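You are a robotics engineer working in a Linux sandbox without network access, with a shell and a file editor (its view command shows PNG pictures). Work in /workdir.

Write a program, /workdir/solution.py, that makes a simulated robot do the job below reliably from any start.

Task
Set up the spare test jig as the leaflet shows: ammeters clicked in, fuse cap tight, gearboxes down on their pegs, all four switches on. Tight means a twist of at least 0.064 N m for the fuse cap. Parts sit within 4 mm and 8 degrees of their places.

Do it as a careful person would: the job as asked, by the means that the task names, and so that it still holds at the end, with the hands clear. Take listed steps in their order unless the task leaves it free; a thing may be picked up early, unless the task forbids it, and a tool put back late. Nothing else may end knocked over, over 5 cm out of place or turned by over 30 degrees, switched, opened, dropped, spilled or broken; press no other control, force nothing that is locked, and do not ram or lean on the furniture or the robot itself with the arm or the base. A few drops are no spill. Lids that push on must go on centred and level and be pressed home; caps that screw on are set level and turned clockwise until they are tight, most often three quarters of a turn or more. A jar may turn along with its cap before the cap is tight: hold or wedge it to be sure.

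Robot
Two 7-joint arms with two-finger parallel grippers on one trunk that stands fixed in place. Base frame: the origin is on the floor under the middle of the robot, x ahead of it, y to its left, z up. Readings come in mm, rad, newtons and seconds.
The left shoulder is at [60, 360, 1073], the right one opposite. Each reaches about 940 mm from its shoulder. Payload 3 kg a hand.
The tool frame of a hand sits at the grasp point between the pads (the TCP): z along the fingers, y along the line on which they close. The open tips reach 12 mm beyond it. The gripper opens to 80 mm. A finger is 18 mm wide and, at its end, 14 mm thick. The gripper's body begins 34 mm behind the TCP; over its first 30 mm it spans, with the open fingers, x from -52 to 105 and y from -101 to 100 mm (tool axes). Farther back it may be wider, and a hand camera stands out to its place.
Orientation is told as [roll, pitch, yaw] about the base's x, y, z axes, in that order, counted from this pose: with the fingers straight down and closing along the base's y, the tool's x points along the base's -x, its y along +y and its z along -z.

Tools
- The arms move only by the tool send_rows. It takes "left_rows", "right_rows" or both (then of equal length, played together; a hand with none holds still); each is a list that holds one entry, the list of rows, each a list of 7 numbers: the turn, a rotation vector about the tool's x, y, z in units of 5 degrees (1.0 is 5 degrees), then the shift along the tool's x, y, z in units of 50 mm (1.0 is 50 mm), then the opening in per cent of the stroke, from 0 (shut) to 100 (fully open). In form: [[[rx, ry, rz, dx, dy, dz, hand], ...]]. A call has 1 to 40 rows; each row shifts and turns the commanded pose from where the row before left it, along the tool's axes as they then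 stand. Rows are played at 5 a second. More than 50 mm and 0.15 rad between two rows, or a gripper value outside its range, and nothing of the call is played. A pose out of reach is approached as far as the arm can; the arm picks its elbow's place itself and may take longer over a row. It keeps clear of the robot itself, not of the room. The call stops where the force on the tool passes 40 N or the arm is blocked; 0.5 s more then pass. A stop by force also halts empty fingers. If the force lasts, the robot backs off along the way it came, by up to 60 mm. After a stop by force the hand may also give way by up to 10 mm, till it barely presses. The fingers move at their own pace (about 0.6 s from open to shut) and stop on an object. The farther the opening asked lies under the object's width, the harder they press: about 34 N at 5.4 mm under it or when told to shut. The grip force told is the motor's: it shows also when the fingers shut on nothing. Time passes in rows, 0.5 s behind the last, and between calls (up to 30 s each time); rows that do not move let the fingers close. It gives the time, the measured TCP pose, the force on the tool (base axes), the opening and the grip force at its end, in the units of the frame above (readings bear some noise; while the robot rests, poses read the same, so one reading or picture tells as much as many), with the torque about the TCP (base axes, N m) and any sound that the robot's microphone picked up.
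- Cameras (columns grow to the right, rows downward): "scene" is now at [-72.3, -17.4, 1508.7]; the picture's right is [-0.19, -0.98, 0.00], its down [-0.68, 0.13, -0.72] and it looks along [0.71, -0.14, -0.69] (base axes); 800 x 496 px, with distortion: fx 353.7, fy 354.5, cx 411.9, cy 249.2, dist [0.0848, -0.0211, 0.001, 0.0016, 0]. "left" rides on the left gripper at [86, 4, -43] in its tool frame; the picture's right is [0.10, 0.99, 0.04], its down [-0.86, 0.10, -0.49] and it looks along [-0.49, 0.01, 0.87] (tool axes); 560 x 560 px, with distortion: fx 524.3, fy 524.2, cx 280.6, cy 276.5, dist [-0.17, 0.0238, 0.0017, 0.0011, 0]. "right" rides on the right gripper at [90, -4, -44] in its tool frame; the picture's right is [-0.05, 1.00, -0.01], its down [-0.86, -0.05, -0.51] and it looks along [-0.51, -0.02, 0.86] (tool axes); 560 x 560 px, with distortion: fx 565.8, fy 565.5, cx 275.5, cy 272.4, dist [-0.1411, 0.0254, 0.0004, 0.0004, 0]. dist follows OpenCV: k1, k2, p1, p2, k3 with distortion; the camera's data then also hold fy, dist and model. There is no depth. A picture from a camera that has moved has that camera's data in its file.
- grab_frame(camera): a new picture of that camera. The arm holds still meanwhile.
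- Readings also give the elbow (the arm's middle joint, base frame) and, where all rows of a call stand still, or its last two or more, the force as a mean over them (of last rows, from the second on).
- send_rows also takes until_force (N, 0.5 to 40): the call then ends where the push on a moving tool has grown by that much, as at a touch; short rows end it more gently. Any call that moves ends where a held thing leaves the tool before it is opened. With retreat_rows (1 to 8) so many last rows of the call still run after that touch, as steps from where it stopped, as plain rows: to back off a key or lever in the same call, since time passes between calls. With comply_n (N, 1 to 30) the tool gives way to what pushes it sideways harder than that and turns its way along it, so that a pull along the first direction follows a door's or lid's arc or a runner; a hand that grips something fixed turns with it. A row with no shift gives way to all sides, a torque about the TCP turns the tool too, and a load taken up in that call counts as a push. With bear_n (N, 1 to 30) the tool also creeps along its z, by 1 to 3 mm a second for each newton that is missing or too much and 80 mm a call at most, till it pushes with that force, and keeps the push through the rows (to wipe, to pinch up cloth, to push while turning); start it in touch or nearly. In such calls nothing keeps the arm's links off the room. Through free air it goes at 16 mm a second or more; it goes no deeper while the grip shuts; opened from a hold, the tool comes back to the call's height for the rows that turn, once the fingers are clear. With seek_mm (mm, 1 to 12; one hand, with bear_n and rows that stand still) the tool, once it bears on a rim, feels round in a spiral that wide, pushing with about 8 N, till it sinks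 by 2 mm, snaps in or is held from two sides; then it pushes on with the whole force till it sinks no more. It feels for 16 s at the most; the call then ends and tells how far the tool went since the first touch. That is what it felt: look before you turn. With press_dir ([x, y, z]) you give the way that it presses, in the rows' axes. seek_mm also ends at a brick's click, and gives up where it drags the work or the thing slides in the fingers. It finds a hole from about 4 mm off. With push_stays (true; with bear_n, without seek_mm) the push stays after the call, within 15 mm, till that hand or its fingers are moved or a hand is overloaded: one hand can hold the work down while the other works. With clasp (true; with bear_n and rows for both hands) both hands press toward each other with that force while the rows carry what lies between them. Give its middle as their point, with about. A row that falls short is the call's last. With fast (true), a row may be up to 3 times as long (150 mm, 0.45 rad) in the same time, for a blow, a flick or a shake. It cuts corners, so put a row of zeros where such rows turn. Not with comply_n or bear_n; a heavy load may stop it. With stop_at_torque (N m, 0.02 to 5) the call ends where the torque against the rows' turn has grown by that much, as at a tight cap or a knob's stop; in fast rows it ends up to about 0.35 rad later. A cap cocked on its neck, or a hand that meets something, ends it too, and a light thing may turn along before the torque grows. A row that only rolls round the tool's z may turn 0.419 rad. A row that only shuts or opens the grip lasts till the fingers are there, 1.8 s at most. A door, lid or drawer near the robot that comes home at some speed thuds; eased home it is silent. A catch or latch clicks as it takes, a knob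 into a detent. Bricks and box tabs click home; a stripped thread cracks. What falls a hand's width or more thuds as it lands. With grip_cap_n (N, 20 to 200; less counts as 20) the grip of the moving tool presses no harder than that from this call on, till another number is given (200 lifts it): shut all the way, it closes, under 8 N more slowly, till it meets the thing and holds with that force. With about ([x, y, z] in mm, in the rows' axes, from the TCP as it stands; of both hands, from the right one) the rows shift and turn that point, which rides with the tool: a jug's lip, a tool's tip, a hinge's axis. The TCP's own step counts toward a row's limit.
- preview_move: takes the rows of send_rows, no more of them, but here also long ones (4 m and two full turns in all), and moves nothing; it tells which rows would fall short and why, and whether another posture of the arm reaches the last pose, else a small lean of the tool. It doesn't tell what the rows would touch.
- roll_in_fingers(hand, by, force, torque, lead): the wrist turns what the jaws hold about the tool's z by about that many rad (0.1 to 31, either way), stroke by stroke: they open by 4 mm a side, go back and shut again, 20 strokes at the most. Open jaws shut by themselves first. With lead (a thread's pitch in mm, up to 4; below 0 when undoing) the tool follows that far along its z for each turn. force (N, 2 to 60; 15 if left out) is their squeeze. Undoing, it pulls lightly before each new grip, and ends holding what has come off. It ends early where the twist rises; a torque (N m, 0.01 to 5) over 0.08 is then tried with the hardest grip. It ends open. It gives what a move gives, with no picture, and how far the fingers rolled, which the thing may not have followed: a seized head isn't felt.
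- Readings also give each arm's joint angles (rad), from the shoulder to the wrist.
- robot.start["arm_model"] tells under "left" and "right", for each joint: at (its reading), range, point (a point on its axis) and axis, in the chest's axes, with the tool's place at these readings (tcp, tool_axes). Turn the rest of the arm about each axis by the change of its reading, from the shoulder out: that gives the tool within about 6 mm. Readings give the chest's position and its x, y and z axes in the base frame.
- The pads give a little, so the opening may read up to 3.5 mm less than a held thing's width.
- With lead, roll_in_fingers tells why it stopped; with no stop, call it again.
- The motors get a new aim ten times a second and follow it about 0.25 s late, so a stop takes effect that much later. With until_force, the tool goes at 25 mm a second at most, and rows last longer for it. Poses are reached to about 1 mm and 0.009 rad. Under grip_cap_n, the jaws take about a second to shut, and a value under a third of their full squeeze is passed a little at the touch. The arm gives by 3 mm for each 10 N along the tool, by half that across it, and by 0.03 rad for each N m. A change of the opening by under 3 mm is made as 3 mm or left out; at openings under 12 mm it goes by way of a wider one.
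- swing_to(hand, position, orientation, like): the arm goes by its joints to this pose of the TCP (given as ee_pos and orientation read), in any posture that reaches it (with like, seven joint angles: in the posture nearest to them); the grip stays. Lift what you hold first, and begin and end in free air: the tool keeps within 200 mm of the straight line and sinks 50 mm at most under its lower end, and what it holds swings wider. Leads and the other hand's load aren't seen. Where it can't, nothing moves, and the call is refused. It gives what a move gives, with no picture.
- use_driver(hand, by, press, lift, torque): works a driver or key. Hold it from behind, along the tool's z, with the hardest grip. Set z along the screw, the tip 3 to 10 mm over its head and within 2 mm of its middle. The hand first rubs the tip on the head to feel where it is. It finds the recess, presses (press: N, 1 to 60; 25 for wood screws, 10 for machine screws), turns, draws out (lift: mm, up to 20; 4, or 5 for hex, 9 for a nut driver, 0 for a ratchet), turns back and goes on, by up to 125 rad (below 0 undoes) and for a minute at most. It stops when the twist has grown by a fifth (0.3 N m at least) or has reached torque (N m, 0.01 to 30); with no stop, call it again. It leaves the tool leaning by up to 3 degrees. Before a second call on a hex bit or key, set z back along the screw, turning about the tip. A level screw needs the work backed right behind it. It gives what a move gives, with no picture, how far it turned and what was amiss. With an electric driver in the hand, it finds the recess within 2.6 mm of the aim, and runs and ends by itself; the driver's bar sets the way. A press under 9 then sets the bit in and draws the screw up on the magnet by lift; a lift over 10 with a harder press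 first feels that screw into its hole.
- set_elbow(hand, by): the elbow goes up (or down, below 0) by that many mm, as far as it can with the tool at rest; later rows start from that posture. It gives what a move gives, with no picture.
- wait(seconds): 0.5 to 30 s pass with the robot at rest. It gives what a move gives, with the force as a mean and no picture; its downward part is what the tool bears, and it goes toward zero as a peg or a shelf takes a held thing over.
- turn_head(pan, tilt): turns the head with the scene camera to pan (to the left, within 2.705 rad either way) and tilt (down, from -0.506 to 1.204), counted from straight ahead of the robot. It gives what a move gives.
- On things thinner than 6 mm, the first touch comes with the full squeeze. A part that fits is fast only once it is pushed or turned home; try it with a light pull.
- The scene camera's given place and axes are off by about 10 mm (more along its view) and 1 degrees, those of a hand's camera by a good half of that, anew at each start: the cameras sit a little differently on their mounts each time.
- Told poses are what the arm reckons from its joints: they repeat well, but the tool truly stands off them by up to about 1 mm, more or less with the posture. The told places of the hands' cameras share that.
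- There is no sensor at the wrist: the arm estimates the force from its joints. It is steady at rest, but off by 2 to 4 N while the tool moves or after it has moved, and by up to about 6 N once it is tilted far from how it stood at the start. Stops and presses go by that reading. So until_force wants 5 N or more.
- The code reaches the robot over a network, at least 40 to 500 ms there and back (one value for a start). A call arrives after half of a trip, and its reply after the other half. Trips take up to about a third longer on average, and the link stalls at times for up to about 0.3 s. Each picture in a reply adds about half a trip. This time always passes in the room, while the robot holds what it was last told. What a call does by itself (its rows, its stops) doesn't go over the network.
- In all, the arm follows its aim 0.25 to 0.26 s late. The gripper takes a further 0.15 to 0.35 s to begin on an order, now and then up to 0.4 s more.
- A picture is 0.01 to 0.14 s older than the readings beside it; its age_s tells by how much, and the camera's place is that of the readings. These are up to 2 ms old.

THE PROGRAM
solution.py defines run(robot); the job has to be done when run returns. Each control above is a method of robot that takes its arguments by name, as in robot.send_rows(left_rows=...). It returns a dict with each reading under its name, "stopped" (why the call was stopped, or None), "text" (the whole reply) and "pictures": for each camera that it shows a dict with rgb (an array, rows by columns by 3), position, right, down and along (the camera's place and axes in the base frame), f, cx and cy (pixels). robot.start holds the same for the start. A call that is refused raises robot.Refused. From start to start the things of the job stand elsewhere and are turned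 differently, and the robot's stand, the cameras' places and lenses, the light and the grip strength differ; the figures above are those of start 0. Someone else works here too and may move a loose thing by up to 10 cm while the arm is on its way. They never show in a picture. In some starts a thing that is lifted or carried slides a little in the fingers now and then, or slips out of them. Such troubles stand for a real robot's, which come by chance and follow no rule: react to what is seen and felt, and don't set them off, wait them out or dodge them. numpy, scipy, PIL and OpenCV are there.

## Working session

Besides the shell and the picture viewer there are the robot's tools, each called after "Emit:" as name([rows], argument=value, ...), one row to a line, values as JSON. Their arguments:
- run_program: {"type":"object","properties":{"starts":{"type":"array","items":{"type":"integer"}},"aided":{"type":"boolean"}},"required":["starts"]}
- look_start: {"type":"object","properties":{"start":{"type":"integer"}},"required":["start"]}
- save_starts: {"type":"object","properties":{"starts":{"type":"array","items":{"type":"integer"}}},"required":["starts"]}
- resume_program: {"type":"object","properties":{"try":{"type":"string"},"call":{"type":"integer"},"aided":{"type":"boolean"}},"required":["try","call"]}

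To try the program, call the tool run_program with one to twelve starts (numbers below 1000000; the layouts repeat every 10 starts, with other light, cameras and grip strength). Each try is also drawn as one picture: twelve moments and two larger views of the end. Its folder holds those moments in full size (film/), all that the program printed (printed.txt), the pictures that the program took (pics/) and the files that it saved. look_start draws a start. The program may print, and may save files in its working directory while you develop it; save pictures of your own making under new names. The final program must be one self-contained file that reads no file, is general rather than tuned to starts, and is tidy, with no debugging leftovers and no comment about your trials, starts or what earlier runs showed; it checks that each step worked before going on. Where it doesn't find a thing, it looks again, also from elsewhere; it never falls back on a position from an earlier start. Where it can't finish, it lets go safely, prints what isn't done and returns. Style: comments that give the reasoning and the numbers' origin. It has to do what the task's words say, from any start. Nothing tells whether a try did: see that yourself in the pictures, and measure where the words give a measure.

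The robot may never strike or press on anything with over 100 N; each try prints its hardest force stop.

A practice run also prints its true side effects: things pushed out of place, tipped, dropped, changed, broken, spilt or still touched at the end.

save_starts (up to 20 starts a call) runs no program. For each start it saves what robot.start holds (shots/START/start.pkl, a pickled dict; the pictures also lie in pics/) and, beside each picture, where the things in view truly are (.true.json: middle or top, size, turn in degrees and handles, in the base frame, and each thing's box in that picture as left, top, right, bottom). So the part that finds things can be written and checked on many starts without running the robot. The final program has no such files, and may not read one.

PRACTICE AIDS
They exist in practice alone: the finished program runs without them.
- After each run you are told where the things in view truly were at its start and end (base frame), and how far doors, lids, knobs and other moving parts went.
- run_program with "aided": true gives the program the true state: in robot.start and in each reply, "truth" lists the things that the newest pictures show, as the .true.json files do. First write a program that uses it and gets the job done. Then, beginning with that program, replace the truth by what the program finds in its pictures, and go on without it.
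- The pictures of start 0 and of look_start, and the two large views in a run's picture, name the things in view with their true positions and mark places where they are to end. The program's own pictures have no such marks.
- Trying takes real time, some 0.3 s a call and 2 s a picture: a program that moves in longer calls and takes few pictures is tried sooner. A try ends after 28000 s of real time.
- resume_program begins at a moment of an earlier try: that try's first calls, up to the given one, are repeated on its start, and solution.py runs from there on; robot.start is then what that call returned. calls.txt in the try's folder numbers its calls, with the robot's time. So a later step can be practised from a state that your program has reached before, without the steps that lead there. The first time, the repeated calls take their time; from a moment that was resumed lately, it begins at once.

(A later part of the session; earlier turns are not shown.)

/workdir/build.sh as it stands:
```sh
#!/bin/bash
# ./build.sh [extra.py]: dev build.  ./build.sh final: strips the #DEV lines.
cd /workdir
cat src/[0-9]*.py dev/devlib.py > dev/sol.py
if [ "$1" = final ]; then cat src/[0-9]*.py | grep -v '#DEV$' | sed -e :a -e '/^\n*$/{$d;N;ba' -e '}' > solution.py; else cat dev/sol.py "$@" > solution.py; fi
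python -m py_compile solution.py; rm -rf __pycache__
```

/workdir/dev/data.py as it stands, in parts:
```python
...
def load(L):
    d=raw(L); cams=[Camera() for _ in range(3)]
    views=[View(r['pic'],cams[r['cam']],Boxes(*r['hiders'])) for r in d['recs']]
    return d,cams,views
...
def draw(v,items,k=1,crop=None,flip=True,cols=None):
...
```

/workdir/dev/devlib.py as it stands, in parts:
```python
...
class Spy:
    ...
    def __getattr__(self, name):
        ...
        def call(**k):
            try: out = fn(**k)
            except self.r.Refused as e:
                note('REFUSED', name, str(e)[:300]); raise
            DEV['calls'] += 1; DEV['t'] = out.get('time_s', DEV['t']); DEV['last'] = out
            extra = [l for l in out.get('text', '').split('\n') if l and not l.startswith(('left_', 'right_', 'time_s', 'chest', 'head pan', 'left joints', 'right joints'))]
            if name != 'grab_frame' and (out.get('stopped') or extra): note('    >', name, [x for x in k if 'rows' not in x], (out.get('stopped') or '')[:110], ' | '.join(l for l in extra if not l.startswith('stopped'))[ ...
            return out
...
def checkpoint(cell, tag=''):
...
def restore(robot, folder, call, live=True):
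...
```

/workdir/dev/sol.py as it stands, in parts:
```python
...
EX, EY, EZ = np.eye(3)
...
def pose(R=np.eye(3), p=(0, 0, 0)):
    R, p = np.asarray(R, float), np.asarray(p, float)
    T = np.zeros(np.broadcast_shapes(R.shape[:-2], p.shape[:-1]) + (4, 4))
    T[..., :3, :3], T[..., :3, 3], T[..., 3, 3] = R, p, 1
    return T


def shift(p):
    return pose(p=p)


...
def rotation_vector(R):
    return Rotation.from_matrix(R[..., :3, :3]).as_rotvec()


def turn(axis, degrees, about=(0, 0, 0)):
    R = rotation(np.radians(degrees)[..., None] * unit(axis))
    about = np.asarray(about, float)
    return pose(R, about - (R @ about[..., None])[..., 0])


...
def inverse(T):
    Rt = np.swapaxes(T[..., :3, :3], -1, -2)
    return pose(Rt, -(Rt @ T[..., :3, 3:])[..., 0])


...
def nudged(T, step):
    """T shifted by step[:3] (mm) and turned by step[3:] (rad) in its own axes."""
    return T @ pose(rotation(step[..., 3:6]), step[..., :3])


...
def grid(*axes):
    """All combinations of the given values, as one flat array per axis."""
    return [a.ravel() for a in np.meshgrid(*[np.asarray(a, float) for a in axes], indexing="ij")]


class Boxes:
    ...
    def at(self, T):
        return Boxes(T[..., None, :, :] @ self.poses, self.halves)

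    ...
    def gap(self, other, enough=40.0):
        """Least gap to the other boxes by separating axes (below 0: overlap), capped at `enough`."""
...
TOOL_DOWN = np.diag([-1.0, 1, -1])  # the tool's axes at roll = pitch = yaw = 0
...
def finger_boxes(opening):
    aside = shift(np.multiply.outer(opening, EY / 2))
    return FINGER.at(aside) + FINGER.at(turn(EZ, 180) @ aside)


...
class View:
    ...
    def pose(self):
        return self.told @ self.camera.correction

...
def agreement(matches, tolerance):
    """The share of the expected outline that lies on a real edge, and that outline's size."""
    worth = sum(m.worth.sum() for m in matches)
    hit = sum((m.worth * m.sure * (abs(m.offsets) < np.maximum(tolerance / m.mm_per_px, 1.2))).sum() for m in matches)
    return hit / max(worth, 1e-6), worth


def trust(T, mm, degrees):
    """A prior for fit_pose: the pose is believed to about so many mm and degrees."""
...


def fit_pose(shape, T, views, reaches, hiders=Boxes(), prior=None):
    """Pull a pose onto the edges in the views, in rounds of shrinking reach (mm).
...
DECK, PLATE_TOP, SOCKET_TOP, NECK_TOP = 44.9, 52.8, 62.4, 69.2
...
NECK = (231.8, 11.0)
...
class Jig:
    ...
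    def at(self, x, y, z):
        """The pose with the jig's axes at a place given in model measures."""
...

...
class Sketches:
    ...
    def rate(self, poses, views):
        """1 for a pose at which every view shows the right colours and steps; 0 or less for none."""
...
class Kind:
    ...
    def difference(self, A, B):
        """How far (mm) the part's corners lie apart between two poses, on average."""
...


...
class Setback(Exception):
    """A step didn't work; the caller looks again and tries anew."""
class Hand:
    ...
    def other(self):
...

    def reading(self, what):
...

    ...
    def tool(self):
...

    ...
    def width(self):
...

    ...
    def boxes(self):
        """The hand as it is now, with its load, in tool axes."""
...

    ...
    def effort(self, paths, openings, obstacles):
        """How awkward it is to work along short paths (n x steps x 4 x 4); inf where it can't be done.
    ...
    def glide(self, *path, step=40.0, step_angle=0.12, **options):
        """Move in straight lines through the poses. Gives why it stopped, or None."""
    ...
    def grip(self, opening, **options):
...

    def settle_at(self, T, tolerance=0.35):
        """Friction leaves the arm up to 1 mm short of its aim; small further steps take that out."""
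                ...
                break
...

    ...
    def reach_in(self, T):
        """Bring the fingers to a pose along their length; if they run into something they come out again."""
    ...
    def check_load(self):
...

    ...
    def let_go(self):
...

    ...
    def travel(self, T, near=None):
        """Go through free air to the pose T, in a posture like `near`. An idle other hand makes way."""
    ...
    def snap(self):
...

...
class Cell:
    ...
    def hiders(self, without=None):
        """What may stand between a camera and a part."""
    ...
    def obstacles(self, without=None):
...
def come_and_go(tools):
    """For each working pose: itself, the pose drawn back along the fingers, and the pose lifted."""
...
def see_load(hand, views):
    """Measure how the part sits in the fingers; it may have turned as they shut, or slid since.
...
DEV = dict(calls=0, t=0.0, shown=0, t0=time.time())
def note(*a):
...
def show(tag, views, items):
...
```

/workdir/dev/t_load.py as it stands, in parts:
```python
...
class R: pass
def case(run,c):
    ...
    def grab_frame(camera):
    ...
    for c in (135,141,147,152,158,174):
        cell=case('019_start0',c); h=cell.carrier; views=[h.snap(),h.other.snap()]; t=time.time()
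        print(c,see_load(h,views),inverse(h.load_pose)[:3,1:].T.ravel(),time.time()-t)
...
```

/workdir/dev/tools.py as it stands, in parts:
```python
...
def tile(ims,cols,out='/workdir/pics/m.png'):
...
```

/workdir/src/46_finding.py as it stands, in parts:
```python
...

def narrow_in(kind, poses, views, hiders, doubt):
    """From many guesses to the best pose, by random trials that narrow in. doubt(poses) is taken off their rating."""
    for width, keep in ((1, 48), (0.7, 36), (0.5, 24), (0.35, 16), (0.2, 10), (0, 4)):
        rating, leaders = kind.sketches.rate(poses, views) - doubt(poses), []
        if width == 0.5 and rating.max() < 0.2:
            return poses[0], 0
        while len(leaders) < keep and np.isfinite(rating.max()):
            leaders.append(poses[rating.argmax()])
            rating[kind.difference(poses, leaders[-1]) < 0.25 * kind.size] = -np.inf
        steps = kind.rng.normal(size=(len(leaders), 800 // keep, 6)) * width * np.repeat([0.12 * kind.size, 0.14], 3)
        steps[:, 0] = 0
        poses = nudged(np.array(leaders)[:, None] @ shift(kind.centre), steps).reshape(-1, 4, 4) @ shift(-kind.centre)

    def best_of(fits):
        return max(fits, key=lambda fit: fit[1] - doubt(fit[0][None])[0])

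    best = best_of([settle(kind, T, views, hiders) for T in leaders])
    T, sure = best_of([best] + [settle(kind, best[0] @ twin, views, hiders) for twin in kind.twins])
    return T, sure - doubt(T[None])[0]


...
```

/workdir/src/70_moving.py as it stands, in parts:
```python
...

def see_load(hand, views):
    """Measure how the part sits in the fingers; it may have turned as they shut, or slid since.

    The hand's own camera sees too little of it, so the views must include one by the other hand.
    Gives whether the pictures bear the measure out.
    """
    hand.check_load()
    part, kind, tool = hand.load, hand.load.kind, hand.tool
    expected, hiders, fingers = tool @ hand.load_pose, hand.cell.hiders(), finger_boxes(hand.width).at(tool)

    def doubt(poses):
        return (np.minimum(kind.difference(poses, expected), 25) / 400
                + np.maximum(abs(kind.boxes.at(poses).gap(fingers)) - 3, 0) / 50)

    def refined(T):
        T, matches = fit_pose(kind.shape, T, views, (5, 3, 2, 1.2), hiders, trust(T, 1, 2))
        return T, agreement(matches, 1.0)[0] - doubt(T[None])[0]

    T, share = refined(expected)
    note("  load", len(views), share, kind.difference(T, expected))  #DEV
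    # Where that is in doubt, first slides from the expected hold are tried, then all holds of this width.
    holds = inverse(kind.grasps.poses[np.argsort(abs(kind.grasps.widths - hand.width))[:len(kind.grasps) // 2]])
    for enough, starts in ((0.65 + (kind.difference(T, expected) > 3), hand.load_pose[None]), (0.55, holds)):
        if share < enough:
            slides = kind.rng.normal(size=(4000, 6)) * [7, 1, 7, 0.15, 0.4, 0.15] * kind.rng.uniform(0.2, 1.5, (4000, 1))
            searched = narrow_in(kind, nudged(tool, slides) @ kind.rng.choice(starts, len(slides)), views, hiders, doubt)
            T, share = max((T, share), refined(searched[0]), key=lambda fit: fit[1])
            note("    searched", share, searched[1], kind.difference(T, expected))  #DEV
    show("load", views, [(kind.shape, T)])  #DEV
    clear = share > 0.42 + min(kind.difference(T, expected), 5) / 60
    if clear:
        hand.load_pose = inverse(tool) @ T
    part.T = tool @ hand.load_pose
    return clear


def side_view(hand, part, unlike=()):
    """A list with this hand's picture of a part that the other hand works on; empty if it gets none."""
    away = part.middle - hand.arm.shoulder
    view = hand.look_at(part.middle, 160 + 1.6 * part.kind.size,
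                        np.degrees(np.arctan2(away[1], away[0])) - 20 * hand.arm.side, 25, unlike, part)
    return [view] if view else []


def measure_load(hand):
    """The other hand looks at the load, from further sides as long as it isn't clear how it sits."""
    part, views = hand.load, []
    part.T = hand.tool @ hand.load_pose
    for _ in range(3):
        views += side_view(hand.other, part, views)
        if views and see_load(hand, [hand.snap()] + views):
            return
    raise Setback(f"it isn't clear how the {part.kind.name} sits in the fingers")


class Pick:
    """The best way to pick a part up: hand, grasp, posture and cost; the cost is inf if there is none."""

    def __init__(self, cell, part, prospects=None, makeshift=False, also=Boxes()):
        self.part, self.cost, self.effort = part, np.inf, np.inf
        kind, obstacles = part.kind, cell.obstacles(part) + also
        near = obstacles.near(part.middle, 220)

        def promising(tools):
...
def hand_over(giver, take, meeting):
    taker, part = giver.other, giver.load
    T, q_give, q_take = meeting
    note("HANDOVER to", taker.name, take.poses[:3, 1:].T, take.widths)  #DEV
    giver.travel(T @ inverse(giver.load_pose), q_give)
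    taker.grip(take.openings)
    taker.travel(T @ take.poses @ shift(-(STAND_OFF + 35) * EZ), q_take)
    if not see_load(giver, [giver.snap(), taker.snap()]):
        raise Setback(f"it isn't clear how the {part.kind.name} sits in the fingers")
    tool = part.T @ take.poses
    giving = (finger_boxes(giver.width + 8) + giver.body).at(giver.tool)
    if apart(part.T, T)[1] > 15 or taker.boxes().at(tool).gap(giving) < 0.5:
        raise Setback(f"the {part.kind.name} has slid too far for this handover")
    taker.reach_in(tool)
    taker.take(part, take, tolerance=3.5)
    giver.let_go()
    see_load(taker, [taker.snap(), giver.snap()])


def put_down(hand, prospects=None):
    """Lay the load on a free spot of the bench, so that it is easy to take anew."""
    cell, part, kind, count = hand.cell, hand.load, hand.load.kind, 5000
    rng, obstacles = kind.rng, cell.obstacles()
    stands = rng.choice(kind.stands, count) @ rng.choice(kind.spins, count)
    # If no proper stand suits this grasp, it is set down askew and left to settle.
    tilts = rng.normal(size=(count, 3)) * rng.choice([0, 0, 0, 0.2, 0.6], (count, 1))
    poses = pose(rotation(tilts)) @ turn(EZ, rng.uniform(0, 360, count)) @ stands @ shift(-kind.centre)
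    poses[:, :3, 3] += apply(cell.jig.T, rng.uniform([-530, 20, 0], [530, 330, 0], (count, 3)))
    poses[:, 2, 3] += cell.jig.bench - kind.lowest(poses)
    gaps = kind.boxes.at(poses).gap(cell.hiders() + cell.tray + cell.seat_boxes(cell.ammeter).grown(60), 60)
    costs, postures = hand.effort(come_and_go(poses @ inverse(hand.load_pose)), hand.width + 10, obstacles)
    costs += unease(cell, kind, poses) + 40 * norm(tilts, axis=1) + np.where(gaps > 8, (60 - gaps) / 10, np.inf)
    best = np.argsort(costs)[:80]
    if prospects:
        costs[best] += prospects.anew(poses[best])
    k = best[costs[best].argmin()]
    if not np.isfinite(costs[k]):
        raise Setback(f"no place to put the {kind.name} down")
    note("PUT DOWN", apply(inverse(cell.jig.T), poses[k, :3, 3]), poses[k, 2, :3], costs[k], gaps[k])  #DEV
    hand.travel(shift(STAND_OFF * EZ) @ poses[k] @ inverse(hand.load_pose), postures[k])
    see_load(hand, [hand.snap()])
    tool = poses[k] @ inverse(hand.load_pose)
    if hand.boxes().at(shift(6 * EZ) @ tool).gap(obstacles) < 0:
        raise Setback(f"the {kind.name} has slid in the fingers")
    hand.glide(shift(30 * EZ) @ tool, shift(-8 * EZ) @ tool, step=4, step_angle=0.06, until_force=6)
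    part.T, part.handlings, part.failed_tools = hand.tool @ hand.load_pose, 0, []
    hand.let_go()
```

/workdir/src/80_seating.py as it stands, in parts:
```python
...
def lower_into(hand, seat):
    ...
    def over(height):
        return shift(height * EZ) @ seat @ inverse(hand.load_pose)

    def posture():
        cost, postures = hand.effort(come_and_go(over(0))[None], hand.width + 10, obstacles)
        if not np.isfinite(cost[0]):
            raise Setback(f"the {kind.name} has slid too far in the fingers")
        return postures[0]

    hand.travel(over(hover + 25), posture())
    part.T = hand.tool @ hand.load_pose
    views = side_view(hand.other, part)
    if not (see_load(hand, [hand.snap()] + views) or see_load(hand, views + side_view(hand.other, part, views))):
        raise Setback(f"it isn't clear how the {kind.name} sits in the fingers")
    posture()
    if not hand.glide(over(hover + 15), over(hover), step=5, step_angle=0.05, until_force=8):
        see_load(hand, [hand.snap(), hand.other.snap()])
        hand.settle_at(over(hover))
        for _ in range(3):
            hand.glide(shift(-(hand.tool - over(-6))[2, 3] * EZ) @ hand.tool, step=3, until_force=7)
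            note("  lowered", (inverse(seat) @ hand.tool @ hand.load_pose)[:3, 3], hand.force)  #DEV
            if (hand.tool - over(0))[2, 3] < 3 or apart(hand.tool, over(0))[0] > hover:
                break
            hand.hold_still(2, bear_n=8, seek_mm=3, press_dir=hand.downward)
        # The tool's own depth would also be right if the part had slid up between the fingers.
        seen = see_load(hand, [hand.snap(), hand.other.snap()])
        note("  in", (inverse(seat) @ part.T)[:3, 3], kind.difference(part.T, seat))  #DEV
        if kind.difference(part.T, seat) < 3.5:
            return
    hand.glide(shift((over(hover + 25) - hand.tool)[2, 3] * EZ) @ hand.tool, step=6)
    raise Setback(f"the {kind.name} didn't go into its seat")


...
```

```bash
cd /workdir/dev; cat > t_load2.py <<'E'
from t_load import *
cell=case('019_start0',141); h=cell.carrier; views=[h.snap(),h.other.snap()]; see_load(h,views); true=h.load_pose
ims=[]
for c in (135,141,147,152,158,174):
    cell=case('019_start0',c); h=cell.carrier; views=[h.snap(),h.other.snap()]; kind=h.load.kind
    T=h.tool@true
    T,m=fit_pose(kind.shape,T,views,(5,3,2,1.2),cell.hiders(),trust(T,1,2))
    print(c,[np.round(agreement([x],1.0),2) for x in m],[kind.sketches.rate(T[None],[v]) for v in views],kind.difference(T,h.tool@true),(inverse(T)@h.tool)[:3,3],kind.boxes.at(T).gap(finger_boxes(h.width).at(h.tool)))
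    ims.append(cv2.resize(draw(views[1],[(h.load.kind.shape,T)]),(400,400)))
tile(ims,3)
E
python t_load2.py
```

```text
141 0s   load 2 0.200 1.766
141 0s     searched 0.322 0.341 76.4
141 0s     searched 0.727 0.612 34.6
135 [array([ 0.16, 44.73]), array([  0.92, 197.4 ])] [array([0.27], dtype=float32), array([0.39], dtype=float32)] 4.722680533493616 [-0.46  7.62 45.46] -0.5404623616322324
141 [array([ 0.21, 23.79]), array([  0.9 , 124.94])] [array([0.31], dtype=float32), array([0.8], dtype=float32)] 0.3604031159033457 [ 1.26 11.39 45.87] -2.000041499645124
147 [array([ 0.35, 51.6 ]), array([  0.96, 135.52])] [array([0.3], dtype=float32), array([0.59], dtype=float32)] 3.47441957095054 [-0.24  9.25 44.68] -0.27514227062126606
152 [array([ 0.28, 44.3 ]), array([  0.91, 200.63])] [array([0.31], dtype=float32), array([0.51], dtype=float32)] 4.1121786989854625 [-1.12  7.47 46.55] -1.2067112981206227
158 [array([ 0.75, 46.12]), array([  1.  , 131.16])] [array([0.3], dtype=float32), array([0.58], dtype=float32)] 3.9649746361308678 [-0.52  7.81 45.75] -0.6206632063791336
174 [array([ 0.22, 47.56]), array([  0.99, 135.85])] [array([0.31], dtype=float32), array([0.6], dtype=float32)] 4.049367672525264 [-1.02  7.99 44.61] -1.0606726918592084
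```

View /workdir/pics/m.png

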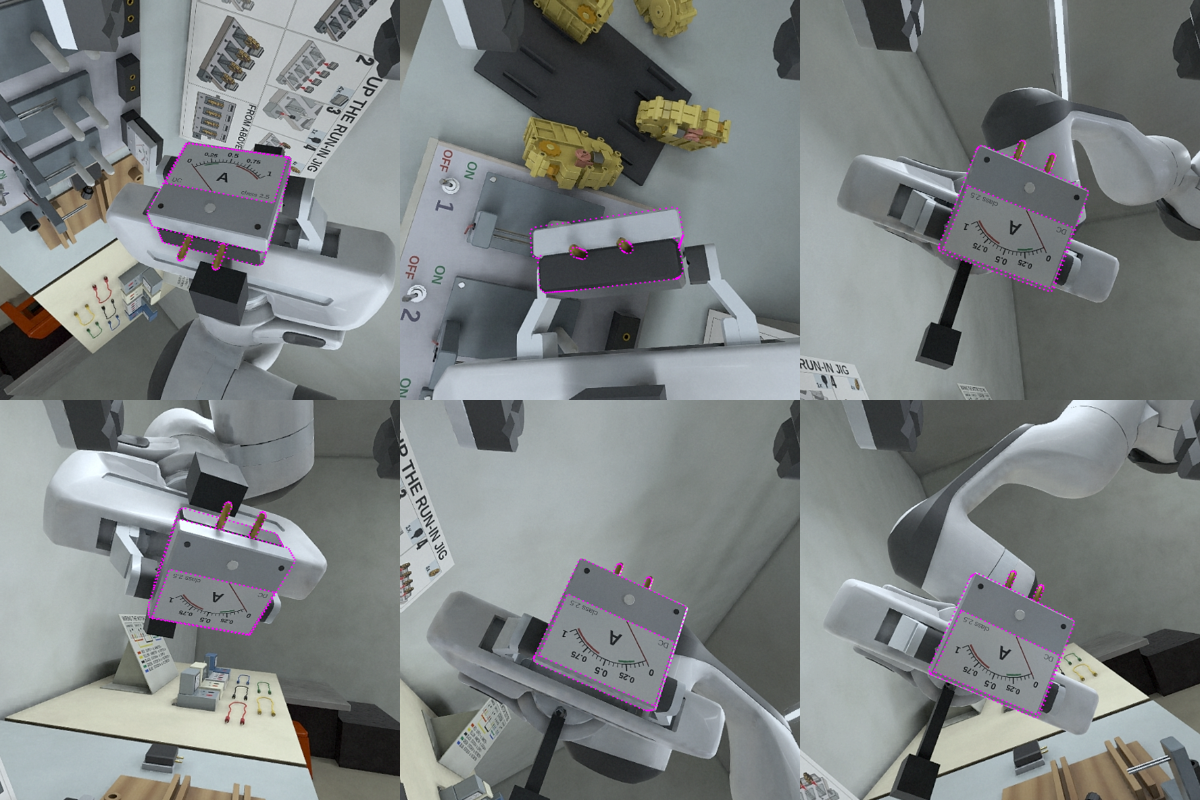

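```bash
cd /workdir/dev; sed -i 's/ims.append(cv2.resize(draw(views\[1\],\[(h.load.kind.shape,T)\]),(400,400)))/ims.append(draw(views[0],[(h.load.kind.shape,T)])[:170])/; s/tile(ims,3)/tile(ims,2)/' t_load2.py; python t_load2.py >/dev/null
```

```text
(no output)
```

View /workdir/pics/m.png

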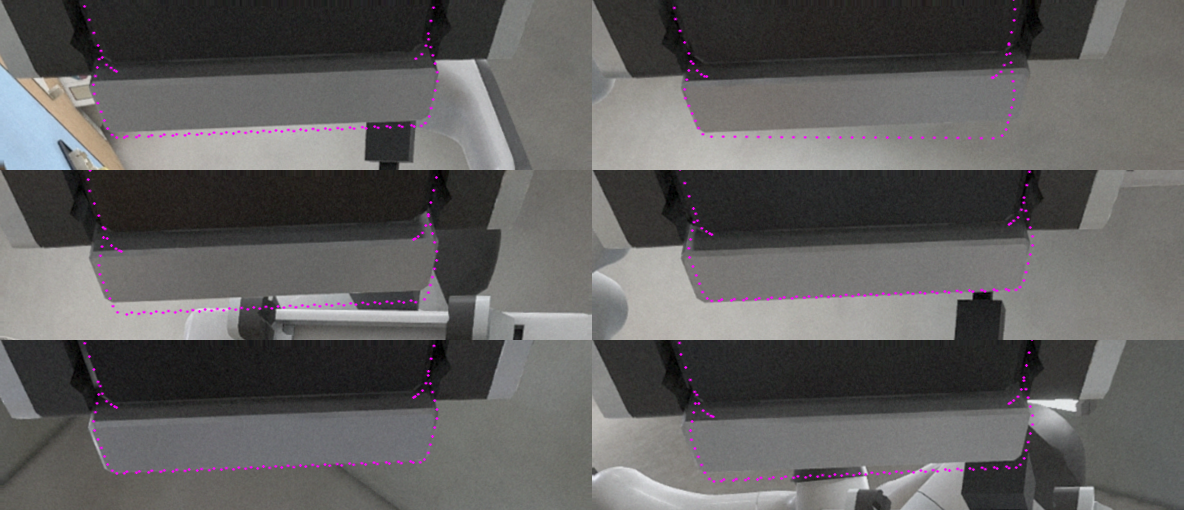

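```bash
cd /workdir; python - <<'E'
p='/workdir/src/70_moving.py'; s=open(p).read()
a=s.index("def see_load(hand, views):"); b=s.index("def side_view(")
s=s[:a]+'''def see_load(hand, views):
    """Measure how the part sits in the fingers; it may have turned as they shut, or slid since.

    The views are the other hand's. The hand's own camera sees too little of the part to search
    with, but it fixes the depth that they leave open. Gives whether the pictures bear the measure out.
    """
    hand.check_load()
    part, kind, tool, own = hand.load, hand.load.kind, hand.tool, hand.snap()
    expected, hiders, fingers = tool @ hand.load_pose, hand.cell.hiders(), finger_boxes(hand.width).at(tool)

    def doubt(poses):
        return (np.minimum(kind.difference(poses, expected), 25) / 400
                + np.maximum(abs(kind.boxes.at(poses).gap(fingers)) - 3, 0) / 50)

    def refined(T):
        for reaches in ((5, 4, 3), (3, 2, 1.2)):
            T, matches = fit_pose(kind.shape, T, views + [own], reaches, hiders, trust(T, 1, 2))
        return T, agreement(matches, 1.0)[0] - doubt(T[None])[0]

    T, share = refined(expected)
    note("  load", len(views), share, kind.difference(T, expected))  #DEV
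    # Where that is in doubt, first slides from the expected hold are tried, then all holds of this width.
    misfit = abs(kind.grasps.widths - hand.width)
    for enough, holds, count, wobble in ((0.65 + (kind.difference(T, expected) > 3), hand.load_pose[None], 4000, 0.15),
                                         (0.6, inverse(kind.grasps.poses[misfit < misfit.min() + 3]), 30000, 0.02)):
        if share < enough:
            slides = kind.rng.normal(size=(count, 6)) * [7, 1, 7, wobble, 0.4, wobble] * kind.rng.uniform(0.2, 1.5, (count, 1))
            searched = narrow_in(kind, nudged(tool, slides) @ kind.rng.choice(holds, count), views, hiders, doubt, 12)
            T, share = max((T, share), refined(searched[0]), key=lambda fit: fit[1])
            note("    searched", share, searched[1], kind.difference(T, expected))  #DEV
    show("load", views + [own], [(kind.shape, T)])  #DEV
    clear = share > 0.42 + min(kind.difference(T, expected), 5) / 60
    if clear:
        hand.load_pose = inverse(tool) @ T
    part.T = tool @ hand.load_pose
    return clear


'''+s[b:]
s=s.replace("see_load(hand, [hand.snap()] + views)","see_load(hand, views)")
open(p,'w').write(s)
p='/workdir/src/46_finding.py'; s=open(p).read()
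s=s.replace("def narrow_in(kind, poses, views, hiders, doubt):","def narrow_in(kind, poses, views, hiders, doubt, finalists=4):")
s=s.replace("for width, keep in ((1, 48), (0.7, 36), (0.5, 24), (0.35, 16), (0.2, 10), (0, 4)):","for width, keep in zip((1, 0.7, 0.5, 0.35, 0.2, 0), finalists + np.array([44, 32, 20, 12, 6, 0])):")
open(p,'w').write(s)
E
./build.sh; cd dev; sed -i 's/views=\[h.snap(),h.other.snap()\]; t=time.time()/views=[h.other.snap()]; t=time.time()/; s/draw(views\[1\]/draw(views[0]/' t_load.py; python t_load.py
```

```text
135 0s   load 1 0.379 6.0
135 0s     searched 0.379 0.502 6.0
135 0s     searched 0.394 0.562 94.3
135 False [-0.95 -0.04  0.32 -0.18 -0.75 -0.63  7.5   6.84 60.58] 2.6272389888763428
141 0s   load 1 0.199 3.4
141 0s     searched 0.732 0.804 34.4
141 True [-1.   -0.01  0.06  0.01 -1.    0.09  1.46 11.38 45.98] 0.6704251766204834
147 0s   load 1 0.379 6.5
147 0s     searched 0.760 0.660 34.7
147 True [-1.    0.01 -0.   -0.01 -1.   -0.    0.01  6.9  45.51] 0.6647481918334961
152 0s   load 1 0.280 1.947
152 0s     searched 0.280 0.465 1.947
152 0s     searched 0.362 0.562 77.7
152 False [-0.95 -0.04  0.32 -0.18 -0.75 -0.63  7.5   6.84 60.58] 2.885908842086792
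158 0s   load 1 0.340 6.0
158 0s     searched 0.479 0.575 33.1
158 0s     searched 0.860 0.709 34.7
158 True [-1.   -0.01 -0.    0.01 -1.    0.01 -0.45  7.8  45.92] 2.4815285205841064
174 0s   load 1 0.217 2.6
174 0s     searched 0.217 0.505 2.6
174 0s     searched 0.820 0.729 45.0
174 True [-1.   -0.01 -0.    0.01 -1.    0.   -1.09  6.33 45.09] 4.145991086959839
```

```bash
cd /workdir; python - <<'E'
p='/workdir/src/70_moving.py'; s=open(p).read()
a=s.index("def measure_load(hand):"); b=s.index("class Pick:")
s=s[:a]+'''def measure_load(hand):
    """The other hand looks at the load from two sides, and from more as long as it isn't clear how it sits."""
    part = hand.load
    part.T = hand.tool @ hand.load_pose
    views = side_view(hand.other, part)
    for _ in range(3):
        views += side_view(hand.other, part, views)
        if views and see_load(hand, views):
            return
    raise Setback(f"it isn't clear how the {part.kind.name} sits in the fingers")


'''+s[b:]
s=s.replace('''    if not see_load(giver, [giver.snap(), taker.snap()]):
        raise Setback(f"it isn't clear how the {part.kind.name} sits in the fingers")
''','''    if not see_load(giver, [taker.snap()]):
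        measure_load(giver)
        raise Setback(f"the {part.kind.name} needed a closer look")
''')
s=s.replace('''    giver.let_go()
    see_load(taker, [taker.snap(), giver.snap()])
''','''    giver.let_go()
    taker.check_load()
''')
s=s.replace('''    see_load(hand, [hand.snap()])
    tool = poses[k] @ inverse(hand.load_pose)
    if hand.boxes().at(shift(6 * EZ) @ tool).gap(obstacles) < 0:
''','''    with suppress(Setback):  # even a part that can't be made out has to go down somehow
        measure_load(hand)
    hand.check_load()
    tool = poses[k] @ inverse(hand.load_pose)
    if (finger_boxes(hand.width) + hand.body).at(shift(3 * EZ) @ tool).gap(obstacles) < 0:
''')
open(p,'w').write(s)
E
cat dev/e6.py dev/e7.py; cat src/45_jig.py | sed -n 1,45p; grep -n "" runs/019_start0/log.txt | awk -F'[: ]' '$2>=402 && $2<=420' | cut -c1-200
```

```text
def current_grasp(hand):
    return Grasps(inverse(hand.load_pose)[None], np.array([hand.width + 1]), np.zeros(1))
def run(robot):
    cell = restore(Spy(robot), '009_start0', 45)
    kind = cell.cap; pr = Prospects(cell, kind); part = cell.loose(kind)[0]
    cell.inspect(part); pick = Pick(cell, part, pr, True); note(pick.cost); pick.carry_out(); hand = pick.hand; checkpoint(cell, 'picked')
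    c = pr.seating(hand, current_grasp(hand))[0,:,0]; note(c)
    S = kind.seats(cell.jig)[0] @ kind.spins[c.argmin()]
    up = lambda h, x=0, y=0: S @ shift([x,y,h]) @ inverse(hand.load_pose)
    where = lambda: (inverse(S) @ hand.tool @ hand.load_pose)[:3,3]
    down = lambda: (-EZ @ hand.tool[:3,:3]).tolist()
    hand.travel(up(60)); hand.glide(up(27), step=5, until_force=6); note('hover', where(), hand.force)
    v2 = hand.other.look_at(S[:3,3]+15*EZ, 200, cell.jig.bearing-70, 25)
    see_load(hand, [hand.snap(), v2]); checkpoint(cell,'hover')
    for x,y in ((0,0),(2,0),(0,2),(0,-3),(0,0)):
        hand.glide(up(24,x,y), step=5); hand.settle_at(up(24,x,y)); a=where()
        s = hand.glide(up(-10,x,y), step=3, until_force=6); note('try', a, where(), hand.force)
        hand.glide(shift((24-where()[2])*EZ)@hand.tool, step=5)
    hand.glide(up(-10), step=3, until_force=6)
    see_load(hand, [hand.snap(), hand.other.snap()]); note('in', (inverse(S)@part.T)[:3,3], np.degrees(rotation_vector(inverse(S)@part.T)))
    hand.let_go()
    vs=[hand.snap(), hand.other.snap()]; T,sure=settle(kind,part.T,vs,cell.jig.boxes); show('free',vs,[(kind.shape,T)]); note('free', sure, (inverse(S)@T)[:3,3], np.degrees(rotation_vector(inverse(S)@T)))
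    part.T=T; checkpoint(cell,'set')
def current_grasp(hand):
    return Grasps(inverse(hand.load_pose)[None], np.array([hand.width + 1]), np.zeros(1))
def run(robot):
    cell = restore(Spy(robot), '013_start0', 70)
    giver = cell.hands[0]; taker = giver.other; part = giver.load; kind = part.kind; s = kind.scale
    taker.park()
    take = Grasps(frame(-EY, EZ, [0,38*s,26*s])[None], np.array([26.]), np.zeros(1))[0]
    hand_over(giver, take, meeting_pose(giver, take)); giver, taker = taker, giver; taker.park()
    for axis, point, z in ((EZ,(0,-48,40),EY),(EZ,(-8,-36,41),EX),(EZ,(-8,-22,41),EX),(EZ,(-8,-5,39),EX),(EZ,(13,-40,41),-EX),(EX,(2,-23,58),-EZ),(EX,(2,3,62),-EZ),(EX,(0,-15,81),-EZ),(EX,(0,15,83),-EZ),(EX,(0,45,60),-EZ)):
        poses = frame(z, np.cross(axis, z), np.multiply(point, s)) @ turn(EZ, [0,180])
        g = Grasps(poses, np.full(len(poses), 70.), np.zeros(len(poses)))
        g = g[(taker.body.at(poses).gap(kind.boxes) > 3) & can_pass(current_grasp(giver), g)[0]]
        if not len(g): note('none', point); continue
        take = g[0]; m = meeting_pose(giver, take)
        if not m: note('no meeting', point); continue
        T, q1, q2 = m; giver.travel(T @ inverse(giver.load_pose), q1); taker.grip(80); taker.travel(T @ take.poses @ shift(-80 * EZ), q2)
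        see_load(giver, [giver.snap(), taker.snap()])
        try: taker.reach_in(part.T @ take.poses)
        except Setback: taker.park(); continue
        taker.grip(0)
        note('WIDTH', axis, point, take.poses[:3, 2], taker.width / s, (inverse(giver.tool @ giver.load_pose) @ taker.tool)[:3, 3] / s, taker.force @ taker.tool[:3,:3], take.poses[:3,1])
        taker.grip(80); taker.glide(taker.tool @ shift(-80 * EZ)); see_load(giver, [giver.snap(), taker.snap()]); taker.park()
# ---------------------------------------------------------------------------
# Finding the jig, which also serves to calibrate the cameras.
# ---------------------------------------------------------------------------

USUAL_BENCH_HEIGHT = 740.0  # only a first guess for the search; the true height is fitted


class Jig:
    def __init__(self, T, scale):
        self.T, self.scale = T, scale
        self.shape = Shape(jig_solids(), scale, 4.0)
        self.boxes = Boxes.spanning(jig_spans(), scale).at(T)
        self.bench = T[2, 3]
        self.bearing = np.degrees(np.arctan2(T[1, 1], T[0, 1]))  # of the look from its front to its back

    def at(self, x, y, z):
        """The pose with the jig's axes at a place given in model measures."""
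        return self.T @ shift(self.scale * np.array([x, y, z], float))

    def point(self, x, y, z):
        """A place given in mm along the jig's axes."""
        return apply(self.T, [x, y, z])

    def covers(self, points):
        x, y, _ = np.moveaxis(apply(inverse(self.T), points), -1, 0) / self.scale
        return (abs(x) < 200) & (y > -29) & (y < 232)

    def floor_under(self, point):
        return self.bench + DECK * self.scale * self.covers(point)


def spot_jig(view):
    """Match the jig's plan (white deck, grey plates, black sockets) against a view laid flat."""
    cell = 4.0
    level = USUAL_BENCH_HEIGHT + PLATE_TOP
    xs, ys = np.arange(200, 1300, cell), np.arange(-1000, 1000, cell)
    ground = np.stack(np.broadcast_arrays(xs[:, None], ys, level), -1)
    flat = sample(view.look[..., 0], view.project(ground), 1.0)
    offsets = np.stack(np.meshgrid(*[np.arange(-72, 73) * cell] * 2, indexing="ij"), -1)
    best = (-1, None, None)
    for yaw, scale in zip(*grid(np.arange(-126, -53, 3), np.arange(0.88, 1.17, 0.035))):
        axes = turn(EZ, yaw)
        x, y = np.moveaxis(offsets @ axes[:2, :2] / scale + [0, 105], -1, 0)
        from_bay = abs(x % 100 - 50)
        inside = (abs(x) < 196) & (y > -24) & (y < 232)
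456:402 700s   load 1 1.000 0.276
457:402 700s CHECKPOINT 
458:402 700s options [5.63] inf
459:402 700s SEAT fuse cap 0 right [ 0.22 0.96 -0.17]
460:403 707s     > swing_to ['hand' 'position' 'orientation' 'like']  stops so far: 1, the hardest at 60 N
461:404 709s     > swing_to ['hand' 'position' 'orientation' 'like']  stops so far: 1, the hardest at 60 N
462:405 713s     > swing_to ['hand' 'position' 'orientation' 'like']  stops so far: 1, the hardest at 60 N
463:407 713s   load 2 0.886 1.013
464:408 716s     > send_rows ['until_force']  stops so far: 1, the hardest at 60 N
465:410 716s   load 2 0.888 0.422
466:411 718s     > send_rows []  stops so far: 1, the hardest at 60 N
467:412 719s     > send_rows []  stops so far: 1, the hardest at 60 N
468:413 720s     > send_rows []  stops so far: 1, the hardest at 60 N
469:414 722s     > send_rows ['until_force'] stopped in row 10 (right hand): the force on the tool changed by as much as was asked; the commanded pose now stops so far: 1, the hardest at 60 N
470:414 722s   lowered [0.11 0.48 1.65] [3.2 2. 0.2]
471:416 722s   load 2 0.563 0.675
472:416 722s     searched 0.563 0.675
473:416 722s   in [-0.03 1.15 1.49] 1.860
474:417 725s     > send_rows []  stops so far: 1, the hardest at 60 N
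475:418 727s     > send_rows []  stops so far: 1, the hardest at 60 N
476:420 727s   SEATED 0.643 [0.16 0.64 0.14] 1.273
477:420 727s CHECKPOINT cap
478:420 727s CHECKPOINT 
```

```bash
cd /workdir; python - <<'E'
p='/workdir/src/80_seating.py'; s=open(p).read()
a=s.index("    hand.travel(over(hover + 25), posture())"); b=s.index("        hand.settle_at(over(hover))")
s=s[:a]+'''    hand.travel(over(hover + 25), posture())
    measure_load(hand)
    posture()
    if not hand.glide(over(hover + 15), over(hover), step=5, step_angle=0.05, until_force=8):
'''+s[b:]
s=s.replace('''        seen = see_load(hand, [hand.snap(), hand.other.snap()])
''','''        if not see_load(hand, [hand.other.snap()]) or kind.difference(part.T, seat) > 3.5:
            with suppress(Setback):
                measure_load(hand)
''')
open(p,'w').write(s)
p='/workdir/dev/devlib.py'; s=open(p).read()
s=s.replace("'head pan', 'left joints'","'head pan', 'stops so far', 'left joints'")
open(p,'w').write(s)
E
cat > dev/e9.py <<'E'
def run(robot):
    cell = restore(Spy(robot), '019_start0', 420)
    cap = [p for p in cell.parts if p.kind is cell.cap][0]; s = cell.jig.scale
    hub = cell.jig.at(*NECK, NECK_TOP + 10.5)
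    starts, tilts = grid(np.arange(0, 360, 10), np.arange(-30, 31, 5))
    for hand in cell.hands:
        for stroke in (60, 90, 120, 150):
            first = hub @ turn(EZ, starts) @ turn(EY, tilts) @ pose(TOOL_DOWN) @ shift(-5 * EZ)
            paths = np.concatenate([come_and_go(first), turn(EZ, -np.arange(15, stroke + 1, 15), hub[:3, 3]) @ first[:, None]], 1)
            c, q = hand.effort(paths, 32, cell.obstacles(cap))
            note(hand.name, stroke, [c[tilts == t].min() for t in np.unique(tilts)], starts[c.argmin()])
    hand = cell.hands[1]; stroke = 90
    paths = np.concatenate([come_and_go(first), turn(EZ, -np.arange(15, stroke + 1, 15), hub[:3, 3]) @ first[:, None]], 1)
    c, q = hand.effort(paths, 32, cell.obstacles(cap)); c += abs(tilts) / 10; k = c.argmin(); note('chosen', tilts[k], starts[k], c[k])
    hand.grip(32); hand.travel(first[k] @ shift(-50 * EZ), q[k]); hand.reach_in(first[k]); hand.settle_at(first[k])
    def state(tag):
        t = [x for x in (DEV['last'].get('truth') or {}).get('things', []) if 'cap' in x['name']] if isinstance(DEV['last'].get('truth'), dict) else DEV['last'].get('truth')
        note(tag, np.degrees(rotation_vector(hand.tool @ inverse(first[k]))[2]), (inverse(hub) @ hand.tool @ shift(5 * EZ))[:3, 3], 'w', hand.width, 'F', hand.force, 'M', 1000 * hand.reading('moment'))
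    state('start')
    for n in range(5):
        hand.grip(0, grip_cap_n=20); state('shut')
        for j in range(3):
            r = hand.glide(turn(EZ, -30, hub[:3, 3]) @ hand.tool, step_angle=0.06, stop_at_torque=0.1); state('turned')
            if r: break
        hand.grip(32); state('open')
        out = robot.grab_frame(camera=hand.name); note(str([x for x in out.get('truth', []) if 'cap' in str(x)])[:600])
        hand.glide(*(turn(EZ, np.linspace(np.degrees(rotation_vector(hand.tool @ inverse(first[k]))[2]), 0, 5)[1:], hub[:3, 3]) @ first[k])); hand.settle_at(first[k])
        checkpoint(cell)
E
./build.sh dev/e9.py
```

```text
(no output)
```

Emit:
resume_program(try="019_start0", call=420, aided=true)

```text
start 0: the program ran to its end; ended at 824 s after 51 calls; force stops 1, the hardest at 59 N; side effects: none; picture: runs/020_start0/film.png
truly, at the start (base frame, mm): yellow gearbox middle [750.0, 218.0, 781.0], turned -119.0 degrees; yellow gearbox middle [774.0, 51.0, 775.0], turned 77.0 degrees; yellow gearbox middle [897.0, 95.0, 781.0], turned -100.0 degrees; yellow gearbox middle [872.0, 258.0, 775.0], turned 30.0 degrees; plug-in ammeter middle [699.0, -716.0, 750.0], turned 81.0 degrees; plug-in ammeter middle [564.0, -665.0, 750.0], turned -173.0 degrees; plug-in ammeter middle [692.0, -411.0, 753.0], turned -100.0 degrees; plug-in ammeter middle [494.0, -526.0, 750.0], turned -23.0 degrees; fuse cap middle [675.0, -472.0, 752.0], turned 13.0 degrees; spare jig first switch middle [652.0, 11.0, 799.0], turned to -0.0 degrees (shut 0.0, open 32.0); spare jig fourth switch middle [585.0, -278.0, 799.0], turned to -0.0 degrees (shut 0.0, open 32.0); spare jig second switch middle [630.0, -85.0, 799.0], turned to -0.0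 degrees (shut 0.0, open 32.0); spare jig third switch middle [608.0, -182.0, 799.0], turned to -0.0 degrees (shut 0.0, open 32.0); meter holder middle [669.0, -545.0, 751.0], turned -102.0 degrees
truly, at the end (base frame, mm): yellow gearbox middle [750.0, 218.0, 781.0], turned -119.0 degrees; yellow gearbox middle [774.0, 51.0, 775.0], turned 77.0 degrees; yellow gearbox middle [897.0, 95.0, 781.0], turned -100.0 degrees; yellow gearbox middle [872.0, 258.0, 775.0], turned 30.0 degrees; plug-in ammeter middle [802.0, -137.0, 817.0], turned -103.0 degrees; plug-in ammeter middle [626.0, -597.0, 777.0], turned 42.0 degrees; plug-in ammeter middle [805.0, -240.0, 821.0], turned -104.0 degrees; plug-in ammeter middle [849.0, -47.0, 820.0], turned -103.0 degrees; fuse cap middle [795.0, -691.0, 746.0], turned -90.0 degrees; spare jig fourth switch middle [585.0, -278.0, 799.0], turned to -0.0 degrees (shut 0.0, open 32.0); meter holder middle [672.0, -533.0, 751.0], turned -105.0 degrees; test jig leaflet middle [1031.0, -354.0, 870.0], turned -101.0 degrees
truly, parts that move: spare jig first switch turns from 0 (shut) to 32 (open) degrees: -0 at the start, -0 to -0 on the way, -0 at the end; spare jig fourth switch turns from 0 (shut) to 32 (open) degrees: -0 at the start, -0 to -0 on the way, -0 at the end; spare jig second switch turns from 0 (shut) to 32 (open) degrees: -0 at the start, -0 to -0 on the way, -0 at the end; spare jig third switch turns from 0 (shut) to 32 (open) degrees: -0 at the start, -0 to -0 on the way, -0 at the end
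```

```bash
cd /workdir; head -16 runs/020_start0/log.txt | cut -c1-400; sed -i "s/cell = restore(Spy(robot), '019_start0', 420)/cell = restore(Spy(robot), '009_start0', 45); install(cell, cell.cap); checkpoint(cell, 'cap'); cell.hands[0].park()/" dev/e9.py; ./build.sh dev/e9.py
```

```text
420 0s left 60 [inf inf inf inf inf inf inf inf inf inf inf inf inf] 0.000
420 0s left 90 [inf inf inf inf inf inf inf inf inf inf inf inf inf] 0.000
420 0s left 120 [inf inf inf inf inf inf inf inf inf inf inf inf inf] 0.000
420 0s left 150 [inf inf inf inf inf inf inf inf inf inf inf inf inf] 0.000
420 0s right 60 [7.14 6.46 6.05 6.04 6.52 7.03 8.15 7.39 6.74 6.27 6.22 6.51 7.4 ] 200.0
420 0s right 90 [17.96 15.1 13.71 14.82 15.51 15.82 55.31 50.59 19.67 15.46 13.68 14.84 17.71] 30.0
420 0s right 120 [37.9 29.95 29.15 33.22 35.15 inf inf inf 75.69 38.57 29.24 30.7 37.21] 210.0
420 0s right 150 [inf inf inf inf inf inf inf inf inf inf inf inf inf] 0.000
420 0s chosen 20.0 30.0 15.7
427 742s   reach None [0.21 0.22 0.25] 0.160 [-1.2 -0.1 -0.4]
429 744s start -0.051 [ 0.17 0.05 -0.16] w 32.0 F [-0.8 2. -0.9] M [10. 0. 30.]
430 746s shut -0.051 [-0.21 -0.55 0.54] w 0.200 F [-1.5 1.8 -1.3] M [ 0. -20. 90.]
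431 748s turned -29.9 [ 0.4 -0.75 0.64] w 0.200 F [ 0.8 1.3 -0.6] M [-10. 70. 0.]
432 751s turned -60.0 [ 0.08 -0.71 0.75] w 0.200 F [-0.2 1.4 -0.9] M [ 0. -60. 60.]
433 754s turned -90.3 [-0.74 -0.91 0.75] w 0.200 F [ 0.2 0.3 -1.3] M [ 160. -100. 30.]
434 755s open -90.2 [-0.77 -0.82 0.75] w 32.1 F [ 0.9 0.9 -1.2] M [ 70. -50. 90.]
```

Emit:
resume_program(try="009_start0", call=45, aided=true)

```text
start 0: the program ran to its end; ended at 497 s after 205 calls; force stops 0; side effects: rj meter holder was pushed out of place; the hand isn't clear of rj fuse; picture: runs/021_start0/film.png
truly, at the start (base frame, mm): yellow gearbox middle [750.0, 218.0, 781.0], turned -119.0 degrees; yellow gearbox middle [774.0, 51.0, 775.0], turned 77.0 degrees; yellow gearbox middle [897.0, 95.0, 781.0], turned -100.0 degrees; yellow gearbox middle [872.0, 258.0, 775.0], turned 30.0 degrees; plug-in ammeter middle [699.0, -716.0, 750.0], turned 81.0 degrees; plug-in ammeter middle [564.0, -665.0, 750.0], turned -173.0 degrees; plug-in ammeter middle [692.0, -411.0, 753.0], turned -100.0 degrees; plug-in ammeter middle [494.0, -526.0, 750.0], turned -23.0 degrees; fuse cap middle [675.0, -472.0, 752.0], turned 13.0 degrees; spare jig first switch middle [652.0, 11.0, 799.0], turned to -0.0 degrees (shut 0.0, open 32.0); spare jig fourth switch middle [585.0, -278.0, 799.0], turned to -0.0 degrees (shut 0.0, open 32.0); spare jig second switch middle [630.0, -85.0, 799.0], turned to -0.0 degrees (shut 0.0, open 32.0); spare jig third switch middle [608.0, -182.0, 799.0], turned to -0.0 degrees (shut 0.0, open 32.0); meter holder middle [669.0, -545.0, 751.0], turned -102.0 degrees
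truly, at the end (base frame, mm): yellow gearbox middle [750.0, 218.0, 781.0], turned -119.0 degrees; yellow gearbox middle [774.0, 51.0, 775.0], turned 77.0 degrees; yellow gearbox middle [897.0, 95.0, 781.0], turned -100.0 degrees; yellow gearbox middle [872.0, 258.0, 775.0], turned 30.0 degrees; plug-in ammeter middle [671.0, -838.0, 750.0], turned 78.0 degrees; plug-in ammeter middle [524.0, -811.0, 750.0], turned 168.0 degrees; plug-in ammeter middle [692.0, -411.0, 753.0], turned -100.0 degrees; plug-in ammeter middle [494.0, -526.0, 750.0], turned -23.0 degrees; fuse cap middle [578.0, -372.0, 804.0], turned -28.0 degrees; spare jig fourth switch middle [585.0, -278.0, 799.0], turned to -0.0 degrees (shut 0.0, open 32.0); meter holder middle [632.0, -710.0, 751.0], turned -101.0 degrees; test jig leaflet middle [1031.0, -354.0, 870.0], turned -101.0 degrees
truly, parts that move: spare jig first switch turns from 0 (shut) to 32 (open) degrees: -0 at the start, -0 to -0 on the way, -0 at the end; spare jig fourth switch turns from 0 (shut) to 32 (open) degrees: -0 at the start, -0 to -0 on the way, -0 at the end; spare jig second switch turns from 0 (shut) to 32 (open) degrees: -0 at the start, -0 to -0 on the way, -0 at the end; spare jig third switch turns from 0 (shut) to 32 (open) degrees: -0 at the start, -0 to -0 on the way, -0 at the end
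```

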